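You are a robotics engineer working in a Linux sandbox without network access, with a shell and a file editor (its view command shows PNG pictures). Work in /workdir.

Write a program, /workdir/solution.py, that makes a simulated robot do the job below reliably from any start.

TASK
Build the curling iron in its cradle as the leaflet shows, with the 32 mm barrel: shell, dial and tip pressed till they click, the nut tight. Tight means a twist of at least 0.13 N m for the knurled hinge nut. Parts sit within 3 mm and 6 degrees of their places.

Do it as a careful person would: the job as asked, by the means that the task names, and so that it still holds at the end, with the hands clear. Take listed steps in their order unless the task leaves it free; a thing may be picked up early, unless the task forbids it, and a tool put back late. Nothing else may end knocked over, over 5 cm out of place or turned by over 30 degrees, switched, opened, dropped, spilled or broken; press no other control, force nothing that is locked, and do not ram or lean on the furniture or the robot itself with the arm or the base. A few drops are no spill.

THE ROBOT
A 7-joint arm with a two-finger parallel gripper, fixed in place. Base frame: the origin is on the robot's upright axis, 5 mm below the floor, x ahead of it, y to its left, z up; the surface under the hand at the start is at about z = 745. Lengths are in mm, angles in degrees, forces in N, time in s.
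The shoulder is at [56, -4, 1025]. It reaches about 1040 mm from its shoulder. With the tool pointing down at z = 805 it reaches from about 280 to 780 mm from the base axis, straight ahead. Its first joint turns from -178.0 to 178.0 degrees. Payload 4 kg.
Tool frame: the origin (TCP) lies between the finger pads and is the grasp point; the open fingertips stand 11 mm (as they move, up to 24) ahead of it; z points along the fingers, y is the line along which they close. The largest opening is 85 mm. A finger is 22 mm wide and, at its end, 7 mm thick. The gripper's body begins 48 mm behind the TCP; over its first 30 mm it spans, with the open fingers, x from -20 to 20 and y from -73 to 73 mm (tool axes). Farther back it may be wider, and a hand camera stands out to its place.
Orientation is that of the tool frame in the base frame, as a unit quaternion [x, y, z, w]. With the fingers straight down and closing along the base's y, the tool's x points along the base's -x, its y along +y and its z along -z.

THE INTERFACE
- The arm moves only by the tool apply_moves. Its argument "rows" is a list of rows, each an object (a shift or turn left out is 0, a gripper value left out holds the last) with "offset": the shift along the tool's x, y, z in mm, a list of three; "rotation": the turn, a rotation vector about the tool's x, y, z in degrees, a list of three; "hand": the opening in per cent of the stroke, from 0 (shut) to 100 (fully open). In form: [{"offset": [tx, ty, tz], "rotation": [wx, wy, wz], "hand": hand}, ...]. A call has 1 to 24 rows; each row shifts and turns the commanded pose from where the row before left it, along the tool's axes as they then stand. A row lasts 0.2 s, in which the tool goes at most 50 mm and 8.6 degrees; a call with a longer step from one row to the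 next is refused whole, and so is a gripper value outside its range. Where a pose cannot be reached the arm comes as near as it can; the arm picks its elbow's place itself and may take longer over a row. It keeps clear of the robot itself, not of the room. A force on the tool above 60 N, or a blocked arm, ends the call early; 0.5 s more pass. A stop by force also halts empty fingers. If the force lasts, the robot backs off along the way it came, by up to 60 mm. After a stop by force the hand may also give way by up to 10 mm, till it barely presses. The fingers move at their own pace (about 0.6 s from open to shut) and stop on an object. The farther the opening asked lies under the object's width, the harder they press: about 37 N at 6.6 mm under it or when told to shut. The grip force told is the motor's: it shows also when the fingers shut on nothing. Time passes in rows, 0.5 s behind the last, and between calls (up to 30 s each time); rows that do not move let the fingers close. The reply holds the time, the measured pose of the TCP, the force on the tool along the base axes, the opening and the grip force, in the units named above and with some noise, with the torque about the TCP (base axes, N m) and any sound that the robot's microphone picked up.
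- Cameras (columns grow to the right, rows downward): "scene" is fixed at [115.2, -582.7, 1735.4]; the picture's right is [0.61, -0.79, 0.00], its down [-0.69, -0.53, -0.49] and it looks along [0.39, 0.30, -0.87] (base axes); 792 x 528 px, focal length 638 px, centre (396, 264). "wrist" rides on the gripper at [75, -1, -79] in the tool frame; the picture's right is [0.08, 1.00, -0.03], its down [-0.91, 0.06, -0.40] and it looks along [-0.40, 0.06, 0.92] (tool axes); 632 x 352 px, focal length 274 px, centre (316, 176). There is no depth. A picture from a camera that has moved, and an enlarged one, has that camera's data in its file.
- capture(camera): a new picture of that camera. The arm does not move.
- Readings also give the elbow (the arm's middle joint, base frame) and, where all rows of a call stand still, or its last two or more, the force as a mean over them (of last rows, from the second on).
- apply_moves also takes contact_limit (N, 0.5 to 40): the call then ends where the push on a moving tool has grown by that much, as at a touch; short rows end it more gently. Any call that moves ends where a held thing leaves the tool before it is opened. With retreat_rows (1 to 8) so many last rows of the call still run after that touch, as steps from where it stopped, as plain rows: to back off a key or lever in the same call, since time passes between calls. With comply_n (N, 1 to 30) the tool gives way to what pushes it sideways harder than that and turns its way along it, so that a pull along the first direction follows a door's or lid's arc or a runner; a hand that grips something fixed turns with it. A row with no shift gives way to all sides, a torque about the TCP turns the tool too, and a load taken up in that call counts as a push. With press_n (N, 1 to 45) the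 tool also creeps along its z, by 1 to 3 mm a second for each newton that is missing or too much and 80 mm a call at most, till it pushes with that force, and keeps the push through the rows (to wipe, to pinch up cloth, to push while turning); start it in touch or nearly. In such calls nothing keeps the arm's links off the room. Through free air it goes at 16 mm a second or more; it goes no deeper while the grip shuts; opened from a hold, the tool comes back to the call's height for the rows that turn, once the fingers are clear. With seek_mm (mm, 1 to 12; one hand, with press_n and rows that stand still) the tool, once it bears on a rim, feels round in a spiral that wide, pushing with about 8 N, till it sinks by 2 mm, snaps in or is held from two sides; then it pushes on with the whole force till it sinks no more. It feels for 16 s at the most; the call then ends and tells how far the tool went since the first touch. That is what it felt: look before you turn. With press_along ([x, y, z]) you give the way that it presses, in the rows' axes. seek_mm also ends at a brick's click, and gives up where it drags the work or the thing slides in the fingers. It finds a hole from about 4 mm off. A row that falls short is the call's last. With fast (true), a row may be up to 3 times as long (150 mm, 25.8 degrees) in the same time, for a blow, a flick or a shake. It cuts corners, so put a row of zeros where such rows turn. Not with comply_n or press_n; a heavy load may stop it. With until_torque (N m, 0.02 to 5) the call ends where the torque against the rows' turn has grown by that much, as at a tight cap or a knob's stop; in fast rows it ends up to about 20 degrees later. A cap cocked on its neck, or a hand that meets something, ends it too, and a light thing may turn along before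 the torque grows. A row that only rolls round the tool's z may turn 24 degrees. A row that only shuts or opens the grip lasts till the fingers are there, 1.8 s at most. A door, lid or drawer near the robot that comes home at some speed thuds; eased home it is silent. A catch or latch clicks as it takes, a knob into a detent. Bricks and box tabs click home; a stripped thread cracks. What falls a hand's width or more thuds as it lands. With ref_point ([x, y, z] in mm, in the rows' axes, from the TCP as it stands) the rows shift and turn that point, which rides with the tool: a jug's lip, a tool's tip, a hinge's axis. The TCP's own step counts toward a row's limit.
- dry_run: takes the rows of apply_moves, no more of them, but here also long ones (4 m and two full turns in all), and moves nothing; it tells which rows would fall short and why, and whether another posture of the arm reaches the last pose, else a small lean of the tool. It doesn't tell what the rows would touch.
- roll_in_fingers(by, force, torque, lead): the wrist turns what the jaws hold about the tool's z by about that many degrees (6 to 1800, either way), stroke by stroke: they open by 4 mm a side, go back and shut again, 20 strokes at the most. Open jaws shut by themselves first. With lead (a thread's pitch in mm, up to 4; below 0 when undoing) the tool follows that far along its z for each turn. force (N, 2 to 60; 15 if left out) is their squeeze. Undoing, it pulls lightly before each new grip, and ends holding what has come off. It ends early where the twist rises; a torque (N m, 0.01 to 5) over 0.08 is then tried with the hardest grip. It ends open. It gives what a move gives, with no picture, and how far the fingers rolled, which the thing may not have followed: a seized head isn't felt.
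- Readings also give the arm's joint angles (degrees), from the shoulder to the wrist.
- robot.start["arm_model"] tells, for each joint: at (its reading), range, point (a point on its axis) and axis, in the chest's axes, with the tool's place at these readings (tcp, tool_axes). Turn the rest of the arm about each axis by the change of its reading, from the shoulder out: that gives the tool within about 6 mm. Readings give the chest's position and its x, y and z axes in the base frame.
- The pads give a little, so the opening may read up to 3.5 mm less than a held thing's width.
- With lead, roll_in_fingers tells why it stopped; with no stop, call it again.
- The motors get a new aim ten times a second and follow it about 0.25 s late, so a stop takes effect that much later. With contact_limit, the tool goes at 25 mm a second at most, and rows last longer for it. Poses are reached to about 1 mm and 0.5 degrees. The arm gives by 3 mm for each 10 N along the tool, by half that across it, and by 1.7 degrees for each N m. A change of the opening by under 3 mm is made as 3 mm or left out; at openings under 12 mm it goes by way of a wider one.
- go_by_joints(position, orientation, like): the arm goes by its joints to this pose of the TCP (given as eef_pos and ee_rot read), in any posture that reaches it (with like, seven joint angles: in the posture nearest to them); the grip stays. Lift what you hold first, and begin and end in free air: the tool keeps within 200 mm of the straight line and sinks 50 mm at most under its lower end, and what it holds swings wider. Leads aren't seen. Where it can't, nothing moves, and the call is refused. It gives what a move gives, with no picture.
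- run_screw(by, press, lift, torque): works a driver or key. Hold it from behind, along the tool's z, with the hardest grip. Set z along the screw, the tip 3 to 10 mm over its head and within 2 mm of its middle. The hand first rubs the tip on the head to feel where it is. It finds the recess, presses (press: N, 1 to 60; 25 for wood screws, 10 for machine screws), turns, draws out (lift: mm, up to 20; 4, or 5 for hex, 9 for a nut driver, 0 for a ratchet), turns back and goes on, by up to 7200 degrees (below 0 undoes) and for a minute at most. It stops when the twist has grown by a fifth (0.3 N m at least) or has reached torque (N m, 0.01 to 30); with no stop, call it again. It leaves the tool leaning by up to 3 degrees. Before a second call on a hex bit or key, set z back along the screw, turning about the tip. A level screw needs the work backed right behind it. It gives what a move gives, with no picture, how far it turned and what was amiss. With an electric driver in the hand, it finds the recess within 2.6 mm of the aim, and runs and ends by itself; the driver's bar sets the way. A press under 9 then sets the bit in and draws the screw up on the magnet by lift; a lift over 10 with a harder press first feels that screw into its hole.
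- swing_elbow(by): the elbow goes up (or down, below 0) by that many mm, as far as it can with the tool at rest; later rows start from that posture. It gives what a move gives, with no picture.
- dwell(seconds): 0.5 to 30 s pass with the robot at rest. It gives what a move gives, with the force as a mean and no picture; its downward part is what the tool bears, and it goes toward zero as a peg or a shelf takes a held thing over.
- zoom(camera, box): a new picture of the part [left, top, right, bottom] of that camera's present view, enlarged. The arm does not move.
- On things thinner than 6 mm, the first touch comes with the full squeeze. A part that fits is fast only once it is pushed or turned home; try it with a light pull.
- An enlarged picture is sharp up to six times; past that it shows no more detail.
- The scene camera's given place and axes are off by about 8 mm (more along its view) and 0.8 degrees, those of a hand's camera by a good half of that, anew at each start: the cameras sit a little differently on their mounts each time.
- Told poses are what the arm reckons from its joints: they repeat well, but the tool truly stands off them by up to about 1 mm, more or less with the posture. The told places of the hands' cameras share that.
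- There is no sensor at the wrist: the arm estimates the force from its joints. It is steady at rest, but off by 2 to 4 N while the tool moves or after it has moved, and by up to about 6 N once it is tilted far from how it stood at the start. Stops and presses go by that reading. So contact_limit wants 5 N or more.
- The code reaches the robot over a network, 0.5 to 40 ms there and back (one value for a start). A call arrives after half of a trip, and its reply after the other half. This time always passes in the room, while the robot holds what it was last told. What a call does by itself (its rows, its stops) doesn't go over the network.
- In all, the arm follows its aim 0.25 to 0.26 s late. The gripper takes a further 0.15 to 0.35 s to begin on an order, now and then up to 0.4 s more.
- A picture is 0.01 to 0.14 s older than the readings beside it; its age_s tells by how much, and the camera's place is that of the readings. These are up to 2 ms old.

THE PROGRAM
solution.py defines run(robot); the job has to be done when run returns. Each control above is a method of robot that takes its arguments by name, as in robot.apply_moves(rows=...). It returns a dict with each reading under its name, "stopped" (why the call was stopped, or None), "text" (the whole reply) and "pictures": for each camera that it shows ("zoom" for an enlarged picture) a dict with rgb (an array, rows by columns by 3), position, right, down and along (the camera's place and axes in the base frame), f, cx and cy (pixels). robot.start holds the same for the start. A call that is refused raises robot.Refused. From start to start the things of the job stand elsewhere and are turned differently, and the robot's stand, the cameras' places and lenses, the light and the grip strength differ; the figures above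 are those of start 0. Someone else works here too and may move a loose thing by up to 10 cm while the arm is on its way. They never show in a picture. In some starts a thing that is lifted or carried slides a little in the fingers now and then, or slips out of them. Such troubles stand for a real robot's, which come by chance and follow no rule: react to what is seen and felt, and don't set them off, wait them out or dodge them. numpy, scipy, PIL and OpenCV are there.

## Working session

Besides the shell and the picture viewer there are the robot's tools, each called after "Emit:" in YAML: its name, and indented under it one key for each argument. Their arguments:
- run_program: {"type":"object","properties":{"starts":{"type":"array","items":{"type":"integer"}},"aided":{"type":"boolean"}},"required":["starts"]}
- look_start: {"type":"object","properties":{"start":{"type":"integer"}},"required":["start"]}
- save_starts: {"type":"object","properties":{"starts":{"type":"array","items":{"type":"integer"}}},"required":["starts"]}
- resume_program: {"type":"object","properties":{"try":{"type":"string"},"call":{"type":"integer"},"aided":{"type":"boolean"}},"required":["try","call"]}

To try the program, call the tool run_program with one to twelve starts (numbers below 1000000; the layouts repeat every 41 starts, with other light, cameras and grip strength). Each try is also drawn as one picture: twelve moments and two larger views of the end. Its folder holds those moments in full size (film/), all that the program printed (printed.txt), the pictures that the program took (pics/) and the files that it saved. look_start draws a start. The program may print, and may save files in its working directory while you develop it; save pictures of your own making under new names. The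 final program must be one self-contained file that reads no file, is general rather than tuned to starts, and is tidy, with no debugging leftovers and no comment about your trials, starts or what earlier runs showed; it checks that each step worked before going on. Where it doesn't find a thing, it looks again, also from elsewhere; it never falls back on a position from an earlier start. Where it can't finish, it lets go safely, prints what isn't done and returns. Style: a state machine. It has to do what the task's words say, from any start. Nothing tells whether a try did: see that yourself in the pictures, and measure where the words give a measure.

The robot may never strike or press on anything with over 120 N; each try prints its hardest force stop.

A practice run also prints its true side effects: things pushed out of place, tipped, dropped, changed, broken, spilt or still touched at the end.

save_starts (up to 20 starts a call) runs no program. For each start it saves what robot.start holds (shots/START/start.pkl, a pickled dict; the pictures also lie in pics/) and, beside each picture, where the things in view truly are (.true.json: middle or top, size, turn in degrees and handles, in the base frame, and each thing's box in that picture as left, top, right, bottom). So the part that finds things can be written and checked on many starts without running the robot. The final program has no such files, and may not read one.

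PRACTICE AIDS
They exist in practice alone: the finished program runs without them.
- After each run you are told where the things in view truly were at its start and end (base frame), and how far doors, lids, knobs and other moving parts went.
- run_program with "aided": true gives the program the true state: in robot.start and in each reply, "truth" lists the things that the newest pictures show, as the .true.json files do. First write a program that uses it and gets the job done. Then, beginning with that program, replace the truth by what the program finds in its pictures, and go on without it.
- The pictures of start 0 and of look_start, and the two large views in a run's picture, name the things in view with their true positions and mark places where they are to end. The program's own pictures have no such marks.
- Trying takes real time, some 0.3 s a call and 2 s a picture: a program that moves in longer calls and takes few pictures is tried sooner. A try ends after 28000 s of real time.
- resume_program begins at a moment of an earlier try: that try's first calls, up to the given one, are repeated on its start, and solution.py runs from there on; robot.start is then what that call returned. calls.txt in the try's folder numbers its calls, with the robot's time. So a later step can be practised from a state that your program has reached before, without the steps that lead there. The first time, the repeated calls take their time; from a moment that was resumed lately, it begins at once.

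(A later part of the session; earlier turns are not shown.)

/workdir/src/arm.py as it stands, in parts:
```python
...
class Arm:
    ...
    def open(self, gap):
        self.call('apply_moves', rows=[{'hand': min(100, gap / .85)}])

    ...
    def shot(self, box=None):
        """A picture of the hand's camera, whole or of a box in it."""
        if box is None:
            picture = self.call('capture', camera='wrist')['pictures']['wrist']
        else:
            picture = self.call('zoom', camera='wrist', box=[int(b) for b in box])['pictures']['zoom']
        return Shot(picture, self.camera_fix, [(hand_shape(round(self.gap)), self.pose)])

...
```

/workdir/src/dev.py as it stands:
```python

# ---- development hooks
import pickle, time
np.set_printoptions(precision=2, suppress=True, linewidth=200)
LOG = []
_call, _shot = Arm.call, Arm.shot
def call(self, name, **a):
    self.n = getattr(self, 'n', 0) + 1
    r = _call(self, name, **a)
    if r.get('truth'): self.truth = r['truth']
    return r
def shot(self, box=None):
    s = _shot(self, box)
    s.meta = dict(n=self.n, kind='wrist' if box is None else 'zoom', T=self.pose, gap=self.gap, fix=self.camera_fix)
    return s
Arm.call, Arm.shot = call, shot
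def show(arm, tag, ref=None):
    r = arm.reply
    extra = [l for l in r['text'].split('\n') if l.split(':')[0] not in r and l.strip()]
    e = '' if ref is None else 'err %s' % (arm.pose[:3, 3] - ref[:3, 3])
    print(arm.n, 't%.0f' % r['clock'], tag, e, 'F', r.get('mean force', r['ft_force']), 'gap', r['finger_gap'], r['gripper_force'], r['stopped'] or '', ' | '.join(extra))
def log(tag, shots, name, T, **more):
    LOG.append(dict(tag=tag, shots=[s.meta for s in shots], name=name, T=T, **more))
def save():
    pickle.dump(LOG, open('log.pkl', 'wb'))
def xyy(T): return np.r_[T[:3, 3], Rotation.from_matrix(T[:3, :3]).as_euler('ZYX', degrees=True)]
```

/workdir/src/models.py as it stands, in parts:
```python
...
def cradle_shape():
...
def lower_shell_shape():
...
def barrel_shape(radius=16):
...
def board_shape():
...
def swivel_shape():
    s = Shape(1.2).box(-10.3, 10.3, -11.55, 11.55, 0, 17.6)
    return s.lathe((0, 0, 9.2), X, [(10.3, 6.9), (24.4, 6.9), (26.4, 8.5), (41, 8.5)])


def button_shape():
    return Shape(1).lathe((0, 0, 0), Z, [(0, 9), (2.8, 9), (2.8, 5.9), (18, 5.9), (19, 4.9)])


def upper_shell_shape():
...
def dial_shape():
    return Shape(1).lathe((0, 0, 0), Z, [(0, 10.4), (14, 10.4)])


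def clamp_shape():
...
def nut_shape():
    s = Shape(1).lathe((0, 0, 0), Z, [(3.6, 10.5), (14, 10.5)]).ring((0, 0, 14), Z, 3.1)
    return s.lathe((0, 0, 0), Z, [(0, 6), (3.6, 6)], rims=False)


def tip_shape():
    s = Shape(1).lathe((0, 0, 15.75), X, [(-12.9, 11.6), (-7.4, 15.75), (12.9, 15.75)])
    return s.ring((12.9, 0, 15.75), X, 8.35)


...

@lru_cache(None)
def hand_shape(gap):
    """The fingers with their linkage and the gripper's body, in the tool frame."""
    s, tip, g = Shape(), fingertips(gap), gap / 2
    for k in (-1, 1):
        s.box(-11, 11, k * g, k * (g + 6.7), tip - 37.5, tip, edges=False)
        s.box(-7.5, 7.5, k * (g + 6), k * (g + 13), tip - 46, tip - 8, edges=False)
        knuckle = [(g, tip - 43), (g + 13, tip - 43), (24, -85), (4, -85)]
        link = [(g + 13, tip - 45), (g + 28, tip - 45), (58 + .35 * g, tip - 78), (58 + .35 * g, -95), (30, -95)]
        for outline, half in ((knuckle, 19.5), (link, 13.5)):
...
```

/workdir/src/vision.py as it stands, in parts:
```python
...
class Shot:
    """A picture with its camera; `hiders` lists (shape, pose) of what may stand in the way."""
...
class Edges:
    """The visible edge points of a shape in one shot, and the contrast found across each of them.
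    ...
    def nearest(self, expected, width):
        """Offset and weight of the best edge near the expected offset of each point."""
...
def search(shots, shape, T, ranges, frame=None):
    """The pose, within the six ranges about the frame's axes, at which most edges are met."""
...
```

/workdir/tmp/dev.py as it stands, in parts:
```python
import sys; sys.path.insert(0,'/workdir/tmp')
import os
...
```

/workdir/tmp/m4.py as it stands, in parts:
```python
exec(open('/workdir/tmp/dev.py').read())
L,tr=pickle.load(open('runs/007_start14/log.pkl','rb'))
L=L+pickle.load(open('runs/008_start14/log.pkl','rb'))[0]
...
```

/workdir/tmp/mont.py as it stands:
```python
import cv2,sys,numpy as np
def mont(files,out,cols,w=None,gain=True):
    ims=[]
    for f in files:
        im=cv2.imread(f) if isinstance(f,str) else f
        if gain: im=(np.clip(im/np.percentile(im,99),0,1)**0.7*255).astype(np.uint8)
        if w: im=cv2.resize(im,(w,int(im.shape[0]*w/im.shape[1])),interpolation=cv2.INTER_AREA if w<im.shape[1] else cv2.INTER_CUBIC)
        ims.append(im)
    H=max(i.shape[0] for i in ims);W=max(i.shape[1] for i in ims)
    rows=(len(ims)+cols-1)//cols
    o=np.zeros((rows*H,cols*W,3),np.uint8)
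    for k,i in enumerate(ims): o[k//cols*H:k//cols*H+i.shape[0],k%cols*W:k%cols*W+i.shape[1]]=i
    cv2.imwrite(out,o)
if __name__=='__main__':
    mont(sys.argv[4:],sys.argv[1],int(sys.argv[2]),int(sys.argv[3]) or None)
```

Emit:
run_program:
  starts: [14]

```text
start 14: the program ran to its end; ended at 319 s after 321 calls; force stops 0; side effects: none; picture: runs/010_start14/film.png
truly, at the start (base frame, mm): lower handle shell middle [537.0, -378.0, 763.0], turned -85.0 degrees; medium barrel middle [494.0, 256.0, 755.0], turned 84.0 degrees; control board middle [286.0, -389.0, 756.0], turned -150.0 degrees; cord swivel middle [443.0, -406.0, 747.0], turned 39.0 degrees; power button middle [388.0, 424.0, 748.0], turned -167.0 degrees; iron clamp middle [385.0, -132.0, 752.0], turned 91.0 degrees; upper handle shell middle [301.0, -514.0, 747.0], turned -167.0 degrees; heat dial middle [355.0, -403.0, 745.0], turned 147.0 degrees; knurled hinge nut middle [413.0, 93.0, 745.0], turned 130.0 degrees; cool tip middle [398.0, 364.0, 754.0], turned 175.0 degrees; leaflet middle [785.0, -172.0, 871.0], turned -102.0 degrees
truly, at the end (base frame, mm): lower handle shell middle [507.0, -146.0, 780.0], turned -97.0 degrees; medium barrel middle [524.0, -3.0, 773.0], turned -122.0 degrees; control board middle [506.0, -160.0, 781.0], turned -97.0 degrees; cord swivel middle [495.0, -244.0, 771.0], turned -97.0 degrees; power button middle [501.0, -190.0, 792.0], turned 138.0 degrees; iron clamp middle [499.0, -78.0, 782.0], turned -97.0 degrees; upper handle shell middle [352.0, -477.0, 747.0], turned -158.0 degrees; heat dial middle [509.0, -130.0, 797.0], turned -97.0 degrees; knurled hinge nut middle [518.0, -58.0, 806.0], turned 28.0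 degrees; cool tip middle [398.0, 364.0, 754.0], turned 175.0 degrees; leaflet middle [785.0, -172.0, 871.0], turned -102.0 degrees; thin barrel middle [440.0, 269.0, 753.0], turned 83.0 degrees; thick barrel middle [635.0, 271.0, 758.0], turned 59.0 degrees
t228 touch err [-0.16  0.45  2.55] F [0.8, 2.3, 3.1] gap 5.1 66.2 stopped in row 7: the force on the tool changed by as much as was asked; the commanded pose now lies on the row's line, as far along as the tool got 
282 t230 dwell err [-0.66  0.15  3.75] F [0.04, 1.04, 2.72] gap 5.1 65.8  
   hand3 clamp 3 share 0.89 [ 0.07  0.54 -0.01 -0.   -0.29 -0.04] sd [0.1  0.11 0.41] cpu 0.0
286 t231 open err [-0.46 -0.05  2.45] F [1.94, 0.55, 1.54] gap 12.8 0.1  
287 t232 up err [ 0.14 -1.55  2.75] F [-0.6, 1.5, 1.9] gap 12.8 0.1  
   placed clamp 3 share 0.89 [-0.36  0.94 -0.52  0.32 -0.53 -0.32] sd [0.11 0.15 0.54] cpu 0.0
== nut
   table nut 1 share 0.95 [-0.36  0.11 -0.02  0.   -0.    0.  ] sd [0.12 0.06 0.28] cpu 0.0
300 t244 down err [-0.86  0.28  3.21] F [-0.2, 0.8, 3.0] gap 35.8 0.2  
301 t245 shut err [-0.96  0.28  3.31] F [-0.28, 0.74, 3.2] gap 22.4 68.4  
302 t246 up  F [-0.7, -0.1, 3.3] gap 22.4 68.8  
   hand nut 1 share 0.99 [-0.33 -0.74  0.01 -0.1  -0.    0.  ] sd [0.21 0.08 0.31] cpu 0.0
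  inhand vs plan [ 0.21 -0.18  3.3  -0.12  0.9   0.42] [15.4, 24.1, 2.3, 118.3, -3.1, 37.5, -87.9]
   hand2 nut 1 share 0.96 [ 0.19 -0.27  0.22 -0.04 -0.    0.  ] sd [0.22 0.08 0.32] cpu 0.0
   hover cradle 3 share 0.79 [-0.34 -0.38 -0.11  0.    0.    0.08] sd [0.1  0.04 0.13] cpu 0.0
314 t252 hover err [-0.41 -0.36 13.86] F [-0.3, 0.2, 1.3] gap 22.4 68.7  
315 t254 touch err [-0.01 -0.46  6.96] F [1.2, 0.1, 0.3] gap 22.4 69.0 stopped in row 4: the force on the tool changed by as much as was asked; the commanded pose now lies on the row's line, as far along as the tool got 
316 t255 dwell err [-0.01 -0.56  6.96] F [0.98, -0.07, 0.42] gap 22.4 68.8  
   hand3 nut 1 share 0.97 [-0.11 -0.02  0.07 -0.   -0.    0.  ] sd [0.23 0.08 0.32] cpu 0.0
318 t317 roll err [ 0.99 -1.16  7.46] F [-0.62, 1.38, 1.3] gap 33.9 0.0  
clock: 317.1
eef_pos: [518.7, -59.9, 831.9]
ee_rot: [0.495, 0.869, 0.017, -0.005]
ft_force: [-0.5, 2.1, 1.4]
mean force: [-0.62, 1.38, 1.3]
moment: [-0.23, 0.11, 0.21]
finger_gap: 33.9
gripper_force: 0.0
joint angles: [34.3, 63.0, 83.2, 102.4, -65.8, 79.9, -175.2]
elbow: [378.0, 204.0, 1210.0]
chest position: [-0.0, -0.0, 1024.9]
chest axes: [[1.0, 0.0, 0.0], [0.0, 1.0, 0.0], [0.0, 0.0, 1.0]]
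fingers rolled: 444.0
strokes: 8
319 t318 open err [ 0.99 -1.16  7.36] F [1.19, 0.91, 1.15] gap 29.1 0.1  
320 t319 up err [ 1.59 -0.76  7.86] F [1.3, -0.7, 2.2] gap 29.1 0.1  
   placed nut 1 share 0.98 [-0.56  0.62  6.72  0.11  0.15  0.  ] sd [0.26 0.23 0.83] cpu 0.0
```

```bash
cd /workdir; sed 's/stopped in row \([0-9]*\): the force on the tool changed by as much as was asked.*/STOP\1/' runs/010_start14/printed.txt | cut -c1-220 | head -130
```

```text
== lower
   table lower 3 share 0.98 [ 0.09 -0.23  0.19  0.   -0.02  0.03] sd [0.08 0.03 0.13] cpu 0.1
13 t13 down err [-0.17  0.46 -0.53] F [0.6, 0.1, 0.9] gap 49.9 0.1  
14 t14 shut err [ 0.03  0.06 -0.03] F [0.52, 0.8, 2.28] gap 35.8 68.1  
15 t15 up  F [0.5, 1.5, 1.5] gap 35.8 68.0  
   hand lower 3 share 0.95 [ 0.14  0.16  0.11  0.08 -0.25  0.15] sd [0.08 0.05 0.12] cpu 0.1
  inhand vs plan [ 0.08 -0.08 -0.12  0.15  0.35  0.02] [-39.5, 51.7, -0.6, 63.1, 0.5, 65.3, -46.3]
   hand2 lower 3 share 0.97 [ 0.09 -0.37  0.45  0.03  0.04 -0.  ] sd [0.08 0.04 0.12] cpu 0.1
   hover cradle 3 share 0.74 [-0.18  0.17  0.44  0.   -0.   -0.1 ] sd [0.07 0.09 0.11] cpu 0.0
30 t21 hover err [ 0.16 -0.03 15.88] F [-0.8, 0.5, 3.6] gap 35.8 68.2  
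31 t23 touch err [-0.14 -0.23  0.88] F [-1.3, -0.6, 1.2] gap 35.8 68.3 STOP6
32 t24 dwell err [-0.14 -0.23  0.78] F [-0.68, -0.66, 0.9] gap 35.8 68.1  
   hand3 lower 3 share 0.95 [-0.01  0.52 -0.11  0.07  0.03 -0.07] sd [0.08 0.05 0.12] cpu 0.1
36 t25 open err [-0.04 -0.23  0.78] F [-0.27, -0.71, 0.91] gap 44.2 0.0  
37 t26 up err [-0.04 -0.63  1.18] F [1.3, 1.3, 2.7] gap 44.2 0.1  
   placed lower 3 share 0.97 [ 0.31  0.57  0.5   0.12 -0.18  0.03] sd [0.09 0.05 0.23] cpu 0.1
== barrel
   table barrel 2 share 0.98 [ 0.05  0.67  0.02 -0.01 -0.   -0.03] sd [0.09 0.05 0.24] cpu 0.0
51 t38 down err [ 1.28  0.51 -0.5 ] F [0.5, 1.2, 1.3] gap 35.8 0.1  
52 t40 shut err [ 1.28  0.51 -0.6 ] F [0.55, 0.98, 1.32] gap 22.4 68.9  
53 t40 up  F [0.7, 1.4, 1.8] gap 22.4 68.4  
   hand barrel 3 share 0.98 [ 0.09  0.92  0.01  0.05 -0.04  0.69] sd [0.16 0.06 0.21] cpu 0.0
  inhand vs plan [-0.73 -0.29 -0.62 -0.22 -0.2  -0.96] [-1.8, 42.0, -42.7, 95.8, 33.1, 55.7, 29.6]
   hand2 barrel 3 share 0.99 [-0.02  0.36  0.12  0.06 -0.15 -0.04] sd [0.15 0.06 0.2 ] cpu 0.0
   hover cradle 3 share 0.60 [-0.29  0.29  0.31 -0.    0.   -0.14] sd [0.17 0.05 0.15] cpu 0.0
69 t47 hover err [ 0.6   0.54 48.71] F [-1.6, -0.4, 0.5] gap 22.4 68.9  
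70 t51 touch err [0.9  0.54 0.51] F [0.8, -0.3, 3.2] gap 22.4 68.6 STOP14
71 t52 dwell err [0.7  0.44 0.51] F [0.94, -0.38, 2.79] gap 22.4 69.1  
   hand3 barrel 3 share 0.99 [ 0.02  0.04 -0.15  0.    0.16 -0.04] sd [0.15 0.06 0.21] cpu 0.0
75 t53 open err [0.7  0.44 0.51] F [0.67, -0.68, 3.17] gap 30.4 0.2  
76 t54 up err [-0.    0.44  0.81] F [0.1, -0.5, 2.4] gap 30.4 0.1  
   placed barrel 2 share 0.98 [-0.45  0.78  0.38 -0.21 -0.07 -0.21] sd [0.22 0.14 0.38] cpu 0.0
== board
   table board 2 share 0.98 [ 0.03  0.14  0.6  -0.01  0.    0.01] sd [0.08 0.03 0.2 ] cpu 0.1
90 t68 down err [-1.86  0.49 -1.65] F [-0.5, 2.0, 2.4] gap 30.4 0.0  
91 t69 shut err [-1.86  0.39 -1.45] F [-0.55, 1.86, 2.61] gap 17.9 68.6  
92 t70 up  F [0.5, 1.0, 2.0] gap 17.9 68.7  
   hand board 2 share 0.95 [ 0.29 -1.29  0.23 -0.12  0.02  0.24] sd [0.11 0.07 0.17] cpu 0.0
  inhand vs plan [-1.12 -0.04 -1.67  0.17  0.17 -0.15] [-50.2, 32.7, 15.3, 102.1, -11.5, 47.0, -79.3]
   hand2 board 2 share 0.93 [-0.27 -0.04  0.01  0.14  0.07  0.3 ] sd [0.12 0.07 0.19] cpu 0.0
   hover cradle 3 share 0.83 [-0.11  0.    0.61  0.   -0.   -0.07] sd [0.08 0.11 0.12] cpu 0.0
106 t77 hover err [ 0.42  0.32 12.54] F [1.8, -0.2, 2.3] gap 17.9 68.4  
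107 t78 touch err [ 0.12 -0.28  0.64] F [0.5, 0.3, 0.3] gap 17.9 69.2 STOP5
108 t80 dwell err [ 0.12 -0.28  0.64] F [0.43, 0.25, 0.18] gap 17.9 68.6  
   hand3 board 2 share 0.95 [-0.63 -0.08 -0.57  0.02  0.54 -0.31] sd [0.12 0.07 0.19] cpu 0.0
111 t81 open err [ 0.12 -0.28  0.64] F [0.44, 0.25, 0.05] gap 25.6 0.0  
112 t82 up err [-0.88  0.02  0.84] F [0.6, -0.2, 1.1] gap 25.6 0.1  
   placed board 2 share 0.98 [ 0.15  0.03  0.45 -0.02  0.3  -0.16] sd [0.11 0.03 0.26] cpu 0.1
== swivel
   table swivel 1 share 0.94 [-0.02  0.03 -0.13 -0.    0.   -0.45] sd [0.09 0.08 0.27] cpu 0.0
124 t93 down err [-1.17  0.88 -0.89] F [-0.3, -1.3, 2.3] gap 37.8 0.1  
125 t94 shut err [-1.17  0.88 -0.69] F [-0.35, -1.23, 2.41] gap 23.7 68.4  
126 t95 up  F [-0.4, 0.0, 2.1] gap 23.7 68.7  
   hand swivel 2 share 0.99 [ 0.17  1.29  0.35  0.22  0.99 -0.13] sd [0.14 0.09 0.22] cpu 0.0
  inhand vs plan [ 1.13  0.26 -1.03  0.15 -1.14 -0.01] [-65.2, 48.1, -31.8, 77.6, 26.4, 61.8, 67.8]
   hand2 swivel 2 share 0.90 [-0.03 -0.09  0.43 -0.05 -0.34 -0.23] sd [0.14 0.09 0.22] cpu 0.0
   hover cradle 3 share 0.84 [-0.21 -0.38  0.05  0.    0.    0.04] sd [0.06 0.12 0.12] cpu 0.0
140 t104 hover err [ 0.73  0.39 12.36] F [0.2, 2.0, 1.6] gap 23.7 68.8  
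141 t105 touch err [0.13 0.69 0.86] F [-0.5, 2.3, 1.3] gap 23.7 68.9 STOP5
142 t106 dwell err [0.13 0.59 0.86] F [-0.45, 2.36, 1.11] gap 23.7 68.6  
   hand3 swivel 2 share 0.85 [ 0.06  0.28 -0.21  0.03 -0.2  -0.03] sd [0.15 0.09 0.23] cpu 0.0
145 t107 open err [0.13 0.59 0.86] F [-0.41, 2.1, 0.76] gap 31.4 0.1  
146 t108 up err [0.73 0.79 1.16] F [-0.6, 1.0, 1.7] gap 31.4 0.0  
   placed swivel 1 share 0.81 [ 2.3   0.25  3.85 -0.08  0.51  0.44] sd [0.22 0.14 0.55] cpu 0.0
== button
   table button 1 share 1.00 [-0.86 -0.32 -0.01  0.    0.   -0.  ] sd [0.12 0.05 0.29] cpu 0.0
157 t120 down err [-0.83 -0.12  0.91] F [0.3, 0.5, 4.2] gap 25.9 0.1  
158 t121 shut err [-0.83 -0.12  0.81] F [0.26, 0.59, 4.08] gap 12.2 69.2  
159 t122 up  F [1.2, 0.0, 0.0] gap 12.2 68.4  
   hand button 1 share 0.83 [ 0.45 -0.56  0.08 -0.11 -0.    0.  ] sd [0.24 0.1  0.36] cpu 0.0
  inhand vs plan [ 0.98 -0.15  0.73 -0.18  0.15  0.09] [47.1, 41.6, -8.6, 83.3, 6.7, 55.4, -99.8]
   hand2 button 1 share 0.79 [-0.22  0.09  0.04 -0.02 -0.    0.  ] sd [0.25 0.1  0.39] cpu 0.0
   hover cradle 3 share 0.85 [-0.34 -0.01  0.56  0.   -0.   -0.02] sd [0.06 0.12 0.12] cpu 0.0
171 t131 hover err [-0.18 -1.11 13.06] F [0.1, -0.5, 3.1] gap 12.2 69.2  
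172 t132 touch err [-0.68 -0.01  7.46] F [1.1, 0.9, 3.0] gap 12.2 69.3 STOP4
173 t134 dwell err [-0.58 -0.11  7.46] F [1.21, 0.89, 3.0] gap 12.2 68.7  
   hand3 button 1 share 0.68 [ 0.82  0.37  0.24  0.05  0.   -0.  ] sd [0.27 0.1  0.41] cpu 0.0
175 t135 open err [-0.58 -0.11  7.36] F [1.63, 1.11, 2.16] gap 19.8 0.2  
176 t136 up err [-0.88 -0.21  7.26] F [-0.6, 0.1, 1.7] gap 19.8 0.0  
   placed button 1 share 0.97 [ 0.31 -0.81  6.45  0.21 -0.09 -0.  ] sd [0.31 0.09 0.92] cpu 0.0
== upper
   table upper 2 share 0.99 [-0.08 -0.19  0.22 -0.   -0.01  0.12] sd [0.1  0.05 0.21] cpu 0.0
188 t146 down err [ 0.    0.07 12.99] F [0.3, 0.6, 4.6] gap 49.9 0.8 STOP1
189 t147 shut err [ 0.5  -1.23 15.99] F [0.66, 1.17, 8.1] gap 0.0 50.0  
190 t148 up  F [1.3, -0.7, 1.3] gap 0.0 50.5  
   hand upper 3 share 0.56 [ 0.27  0.16 -0.22  0.03 -0.31 -0.04] sd [0.37 0.15 0.6 ] cpu 0.0
  inhand vs plan [ 0.38  1.3  16.21 -0.46  0.5   0.08] [-52.2, 45.6, 23.6, 76.7, -19.2, 61.2, -88.1]
   hand2 upper 3 share 0.60 [-1.44 -0.21 -1.6  -0.05  2.74  0.04] sd [0.41 0.15 0.63] cpu 0.0
   hover cradle 3 share 0.80 [-0.04  0.22  0.55  0.   -0.   -0.06] sd [0.07 0.09 0.15] cpu 0.0
206 t155 hover err [ 0.28 -0.05 29.47] F [0.7, 0.3, 3.1] gap 0.0 50.2  
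207 t158 touch err [ 0.18  0.45 -6.33] F [-0.7, 2.3, 1.7] gap 0.0 50.4  
208 t159 dwell err [ 0.28  0.35 -6.13] F [-0.61, 2.23, 1.75] gap 0.0 50.4  
209 t161 press20 err [ 0.68 -0.45 -7.43] F [-3.86, 2.82, 17.91] gap 0.0 58.2  
210 t164 press40 err [ 0.68 -0.75 -7.63] F [-9.12, 5.22, 37.86] gap 0.0 58.6  
   hand3 upper 3 share 0.87 [-0.34 -0.33 -0.64 -0.07 -0.32 -0.14] sd [0.29 0.13 0.4 ] cpu 0.0
214 t166 open err [ 1.78 -0.95 -8.03] F [0.4, 0.61, 3.61] gap 44.2 0.0  
215 t167 up err [  0.88  -0.05 -26.83] F [-0.2, 0.4, 2.4] gap 44.2 0.0  
   placed upper 2 share 0.73 [-2.82  1.95  2.1  -0.07 -0.49  0.09] sd [0.18 0.1  0.42] cpu 0.0
== dial
   table dial 1 share 0.96 [ 0.04  0.26 -0.12 -0.    0.    0.  ] sd [0.07 0.14 0.29] cpu 0.0
227 t180 down err [-0.89  0.63 -2.98] F [0.0, 0.6, 3.3] gap 35.8 0.1 STOP1
228 t181 shut err [-0.39 -0.37 -1.58] F [0.53, 1.68, 3.8] gap 21.8 68.6  
229 t182 up  F [0.1, 0.2, 1.1] gap 21.8 69.0  
   hand dial 1 share 1.00 [-0.03  0.35 -0.33 -0.   -0.01 -0.  ] sd [0.22 0.08 0.31] cpu 0.0
  inhand vs plan [ 0.16  0.17 -1.26 -0.06  0.61 -0.13] [-73.3, 43.0, -32.5, 91.5, 27.7, 53.7, 87.9]
   hand2 dial 1 share 1.00 [-0.01 -0.17 -0.25  0.    0.01  0.  ] sd [0.22 0.08 0.31] cpu 0.0
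   hover cradle 3 share 0.82 [-0.2   0.22 -0.06  0.    0.    0.03] sd [0.06 0.04 0.08] cpu 0.1
242 t194 hover err [-0.62  0.22 11.45] F [0.9, 0.6, 3.2] gap 21.8 68.5  
243 t195 touch err [ 0.98 -0.78  0.15] F [1.7, -0.3, 2.9] gap 21.8 68.8 STOP5
244 t196 dwell err [ 0.98 -0.68  0.15] F [1.75, -0.34, 2.75] gap 21.8 68.7  
245 t199 press20 err [ 2.28 -0.88 -0.35] F [-2.15, 0.11, 18.51] gap 21.8 68.8  
246 t201 press40 err [ 1.88 -0.88 -1.45] F [-6.88, 1.83, 38.21] gap 21.8 68.8  
   hand3 dial 1 share 1.00 [-0.19  0.08 -0.11  0.    0.02  0.  ] sd [0.22 0.08 0.31] cpu 0.0
248 t203 open err [ 1.38 -0.48 -0.85] F [-0.32, 2.24, 2.83] gap 30.1 0.1  
249 t204 up err [  0.78   0.12 -20.05] F [0.4, 1.1, 1.7] gap 30.1 0.1  
   placed dial 1 share 1.00 [ 0.61  1.07 -0.16  0.14  0.23  0.  ] sd [0.09 0.28 0.64] cpu 0.0
== clamp
   table clamp 3 share 0.86 [ 0.17  0.17 -0.03  0.    0.    0.03] sd [0.07 0.08 0.2 ] cpu 0.1
262 t215 down err [-0.65 -0.16 -1.76] F [-0.1, 1.5, 5.4] gap 19.8 0.1 STOP1
263 t216 shut err [-1.05  1.14 -1.76] F [-0.11, 0.96, 3.56] gap 5.1 66.3  
264 t217 up  F [-0.9, 1.0, 0.2] gap 5.1 66.0  
   hand clamp 3 share 0.90 [ 0.5   0.59  1.33 -0.02 -0.39 -0.14] sd [0.1  0.11 0.39] cpu 0.0
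  inhand vs plan [ 0.93 -0.56 -3.53  0.5  -0.39  0.05] [-6.7, 25.2, 10.6, 118.9, -7.1, 36.9, -67.5]
   hand2 clamp 3 share 0.87 [ 0.38  0.02 -0.03 -0.04 -0.33 -0.05] sd [0.1  0.1  0.34] cpu 0.0
   hover cradle 3 share 0.75 [ 0.14  0.    0.2   0.   -0.    0.02] sd [0.09 0.06 0.13] cpu 0.0
280 t226 hover err [-0.16  0.25 19.95] F [-0.5, 1.2, 0.8] gap 5.1 66.3  
281 t228 touch err [-0.16  0.45  2.55] F [0.8, 2.3, 3.1] gap 5.1 66.2 STOP7
282 t230 dwell err [-0.66  0.15  3.75] F [0.04, 1.04, 2.72] gap 5.1 65.8  
   hand3 clamp 3 share 0.89 [ 0.07  0.54 -0.01 -0.   -0.29 -0.04] sd [0.1  0.11 0.41] cpu 0.0
286 t231 open err [-0.46 -0.05  2.45] F [1.94, 0.55, 1.54] gap 12.8 0.1  
```

View /workdir/runs/010_start14/film.png

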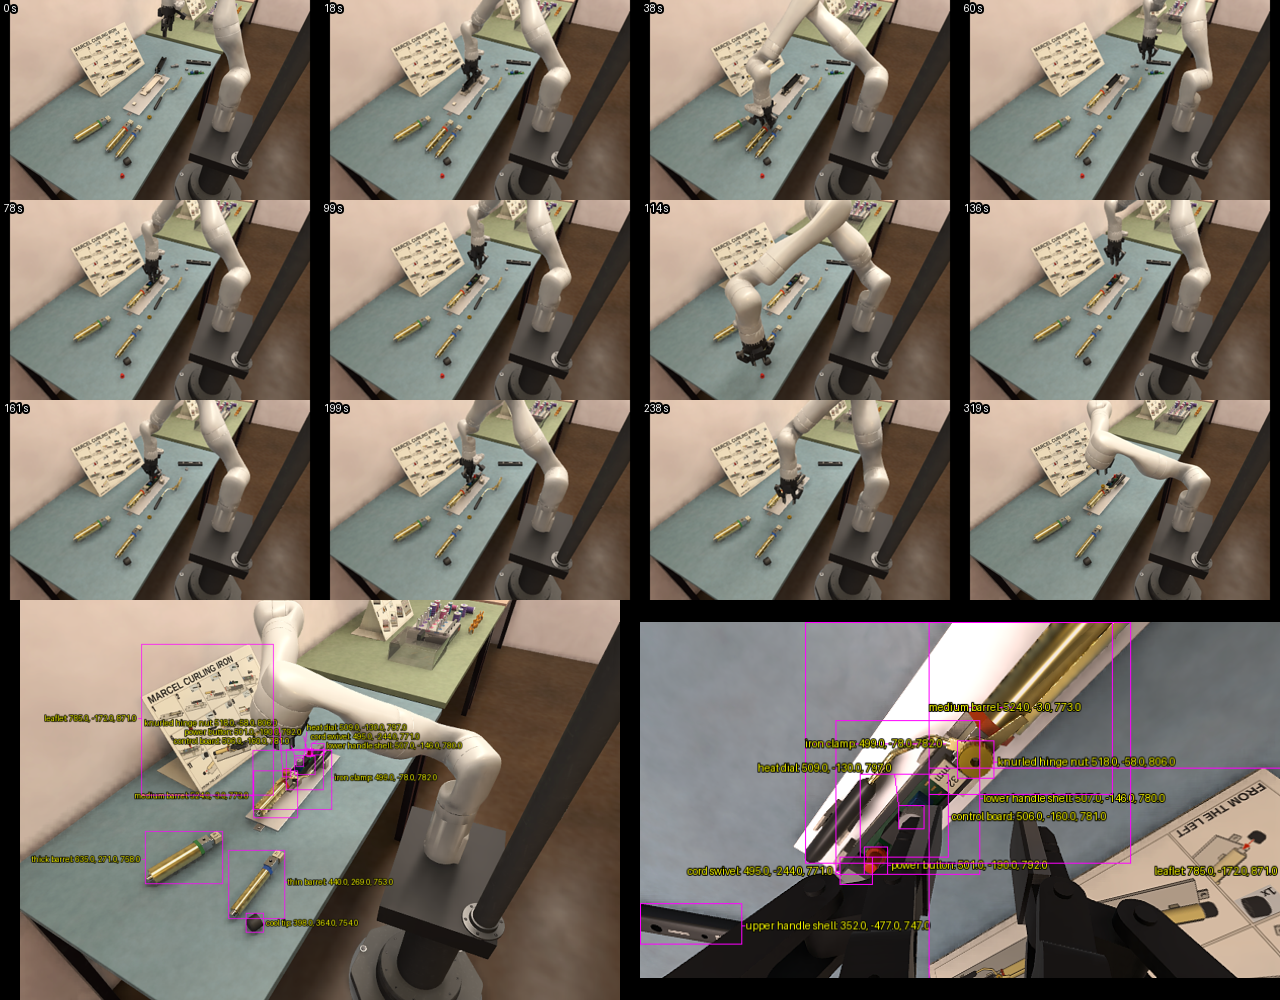

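```bash
cd /workdir; cat > tmp/d.py <<'E'
import sys,os,json,glob; sys.path.insert(0,'/workdir/tmp')
for f in os.environ.get('SRC','head vision models arm parts find').split():
    if os.path.exists(f'/workdir/src/{f}.py'): exec(open(f'/workdir/src/{f}.py').read())
import pickle,time
from mont import mont
np.set_printoptions(precision=2,suppress=True,linewidth=170)
SH=dict(lower=lower_shell_shape(),barrel=barrel_shape(),board=board_shape(),swivel=swivel_shape(),button=button_shape(),upper=upper_shell_shape(),dial=dial_shape(),clamp=clamp_shape(),nut=nut_shape(),tip=tip_shape(),cradle=cradle_shape())
def xyy(T): return np.r_[T[:3,3],Rotation.from_matrix(T[:3,:3]).as_euler('ZYX',degrees=True)]
def bright(rgb):
    im=np.ascontiguousarray(rgb[...,::-1]); return (np.clip(im/np.percentile(im,99.5),0,1)**0.7*255).astype(np.uint8)
def rundir(n): return glob.glob('/workdir/runs/%03d_*'%int(n))[0]
def picture(run,n,kind):
    b='%s/pics/%03d_%s'%(rundir(run),n,kind)
    p=json.load(open(b+'.json'));p['rgb']=cv2.imread(b+'.png')[...,::-1];return p
def load_shot(run,m,fix=None):
    s=Shot(picture(run,m['n'],m['kind']),m['fix'] if fix is None else fix,[(hand_shape(round(m['gap'])),m['T'])]);s.meta=m;return s
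def load_log(run): return pickle.load(open(rundir(run)+'/log.pkl','rb'))
def overlay(shot,items,k=1):
    im=cv2.resize(bright(shot.rgb),None,fx=k,fy=k,interpolation=cv2.INTER_CUBIC)
    for shape,T in items:
        e=Edges(shot,shape,T,1,3000)
        if not e.n: continue
        o,w=e.nearest(0,.4)
        for (u,v),oo,ww in zip(e.uv,o,w):
            good=ww>.2 and abs(oo)<.35+.5*e.pixel
            cv2.circle(im,(int(((u+.5)*k-.5)*16),int(((v+.5)*k-.5)*16)),16,(0,255,0) if good else (255,0,255),-1,cv2.LINE_AA,4)
    return im
def label(im,t):
    cv2.putText(im,t,(4,14),0,.5,(0,0,0),3);cv2.putText(im,t,(4,14),0,.5,(0,255,255),1);return im
E
cat > tmp/v.py <<'E'
# v.py run pattern... : overlays of logged fits
exec(open('/workdir/tmp/d.py').read())
run=sys.argv[1];ims=[]
for i,e in enumerate(load_log(run)):
    key='%d:%s:%s'%(i,e['name'],e['tag'])
    if any(re.search(p,key) for p in sys.argv[2:]):
        for m in e['shots']:
            sh=SH.get(e['name']) or SHAPES[e['name']]
            ims.append(label(overlay(load_shot(run,m),[(sh,e['T'])]),key+' #%d'%m['n']))
print(len(ims));mont(ims[:15],'/workdir/tmp/a.png',3,gain=False)
E
python3 tmp/v.py 10 button 'swivel:(hand3|placed)' 'dial:(hand3|placed)' 'nut:(hand3|placed)'
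```

```text
Traceback (most recent call last):
  File "/workdir/tmp/v.py", line 9, in <module>
    ims.append(label(overlay(load_shot(run,m),[(sh,e['T'])]),key+' #%d'%m['n']))
                             ~~~~~~~~~^^^^^^^
  File "<string>", line 16, in load_shot
  File "<string>", line 14, in picture
FileNotFoundError: [Errno 2] No such file or directory: '/workdir/runs/010_start14/pics/143_zoom.json'
```

View /workdir/tmp/a.png

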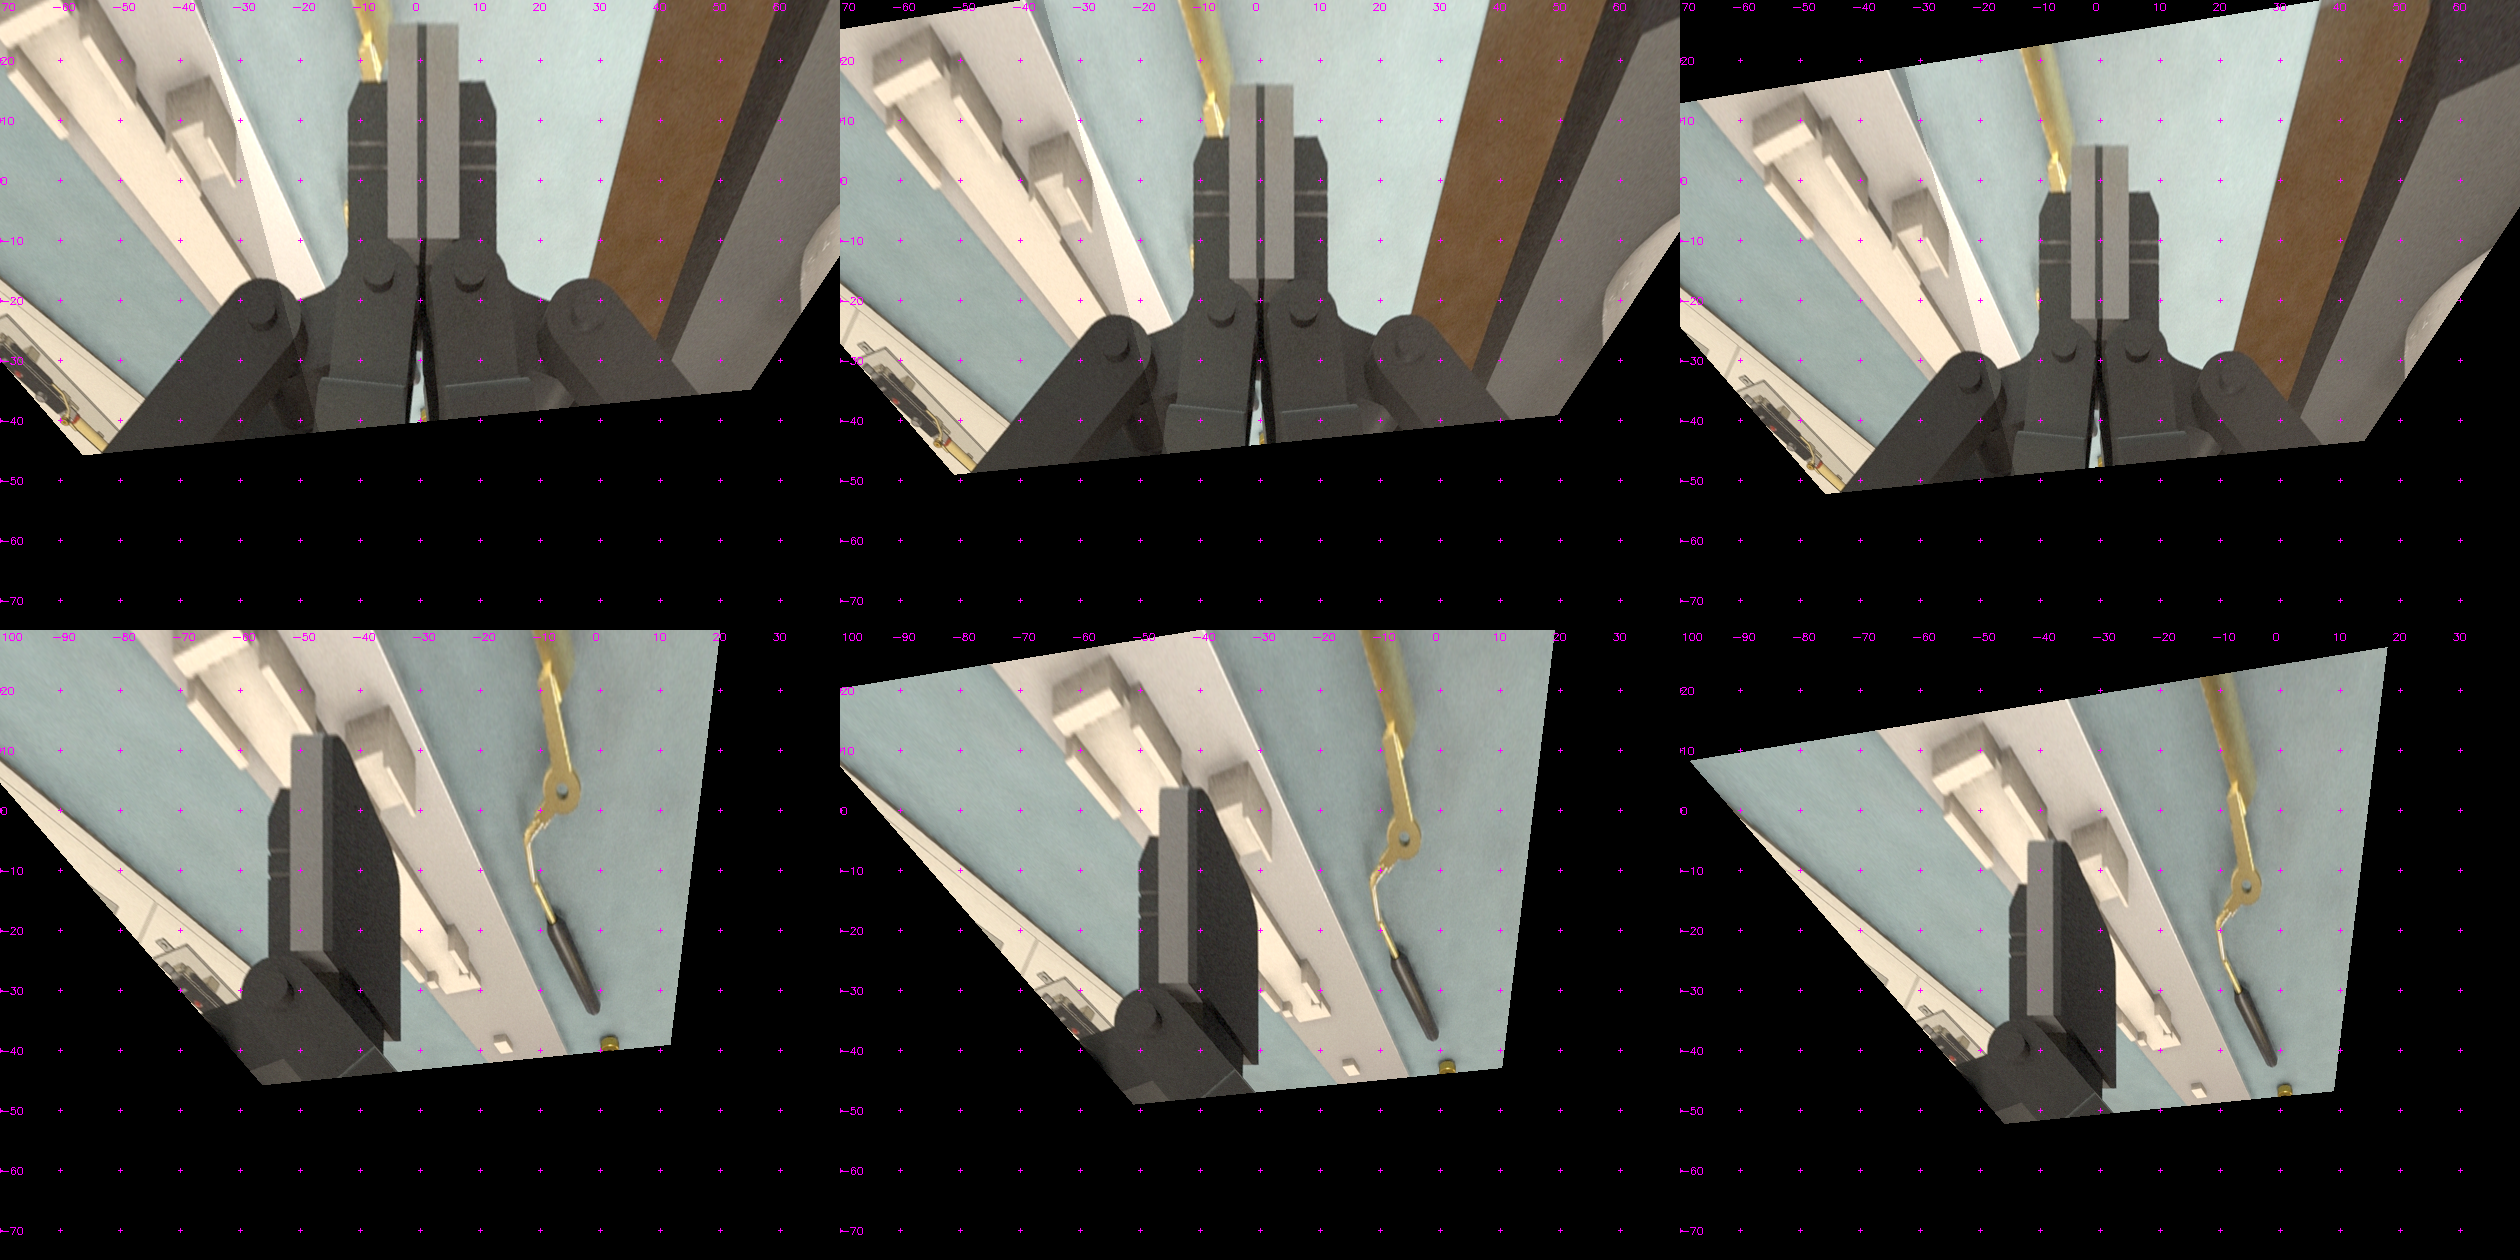

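```bash
cd /workdir; ls runs/010_start14/pics/*.png | wc -l; ls runs/010_start14/pics/ | grep png | tr '\n' ' ' | head -c 1500; echo; grep -c zoom runs/010_start14/calls.txt; df -h /workdir | tail -1; du -sh runs
```

```text
118
000_scene.png 000_wrist.png 005_zoom.png 006_zoom.png 007_zoom.png 018_zoom.png 019_zoom.png 020_zoom.png 024_zoom.png 025_zoom.png 026_zoom.png 027_zoom.png 028_zoom.png 029_zoom.png 037_zoom.png 038_zoom.png 039_zoom.png 042_zoom.png 043_zoom.png 044_zoom.png 048_zoom.png 049_zoom.png 060_zoom.png 061_zoom.png 062_zoom.png 066_zoom.png 067_zoom.png 068_zoom.png 069_zoom.png 070_zoom.png 071_zoom.png 080_zoom.png 081_zoom.png 082_zoom.png 085_zoom.png 086_zoom.png 091_zoom.png 092_zoom.png 103_zoom.png 104_zoom.png 108_zoom.png 109_zoom.png 110_zoom.png 111_zoom.png 112_zoom.png 121_zoom.png 122_zoom.png 125_zoom.png 126_zoom.png 130_zoom.png 141_zoom.png 142_zoom.png 146_zoom.png 147_zoom.png 148_zoom.png 149_zoom.png 150_zoom.png 159_zoom.png 160_zoom.png 163_zoom.png 167_zoom.png 178_zoom.png 181_zoom.png 182_zoom.png 183_zoom.png 184_zoom.png 193_zoom.png 197_zoom.png 200_zoom.png 201_zoom.png 212_zoom.png 213_zoom.png 214_zoom.png 218_zoom.png 219_zoom.png 220_zoom.png 221_zoom.png 222_zoom.png 223_zoom.png 234_zoom.png 235_zoom.png 236_zoom.png 239_zoom.png 240_zoom.png 244_zoom.png 254_zoom.png 259_zoom.png 260_zoom.png 261_zoom.png 262_zoom.png 273_zoom.png 276_zoom.png 279_zoom.png 280_zoom.png 281_zoom.png 292_zoom.png 293_zoom.png 294_zoom.png 298_zoom.png 299_zoom.png 300_zoom.png 301_zoom.png 302_zoom.png 303_zoom.png 311_zoom.png 312_zoom.png 313_zoom.png 316_zoom.png 317_zoom.png 318_zoom.png 322_zoom.png 332_zoom.png 335_zoom.png 336_zoom.png 337_zoom.png 338
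116
/dev/vda        252G  1.8G   80G   3% /
367M	runs
```

```bash
cd /workdir; python3 - <<'E'
s=open('tmp/d.py').read()
s=s.replace('''def picture(run,n,kind):
    b='%s/pics/%03d_%s'%(rundir(run),n,kind)
''','''@lru_cache(None)
def picfiles(run):
    d=rundir(run);f=sorted(glob.glob(d+'/pics/*.png'),key=lambda s:int(os.path.basename(s).split('_')[0]))
    f=[x[:-4] for x in f if not os.path.basename(x).startswith('000')]
    calls=[int(l.split()[0]) for l in open(d+'/calls.txt') if l.split()[-1] in('zoom','capture')]
    return f,dict(zip(calls,f))
def picture(run,m):
    f,byc=picfiles(run);b=f[m['k']-1] if 'k' in m else byc[m['n']]
''').replace("picture(run,m['n'],m['kind'])","picture(run,m)")
open('tmp/d.py','w').write(s)
s=open('src/dev.py').read()
s=s.replace("    s.meta = dict(n=self.n,","    self.k = getattr(self, 'k', 0) + 1\n    s.meta = dict(k=self.k, n=self.n,")
open('src/dev.py','w').write(s)
E
python3 tmp/v.py 10 button 'swivel:(hand3|placed)' 'dial:(hand3|placed)' 'nut:(hand3|placed)'
```

```text
12
```

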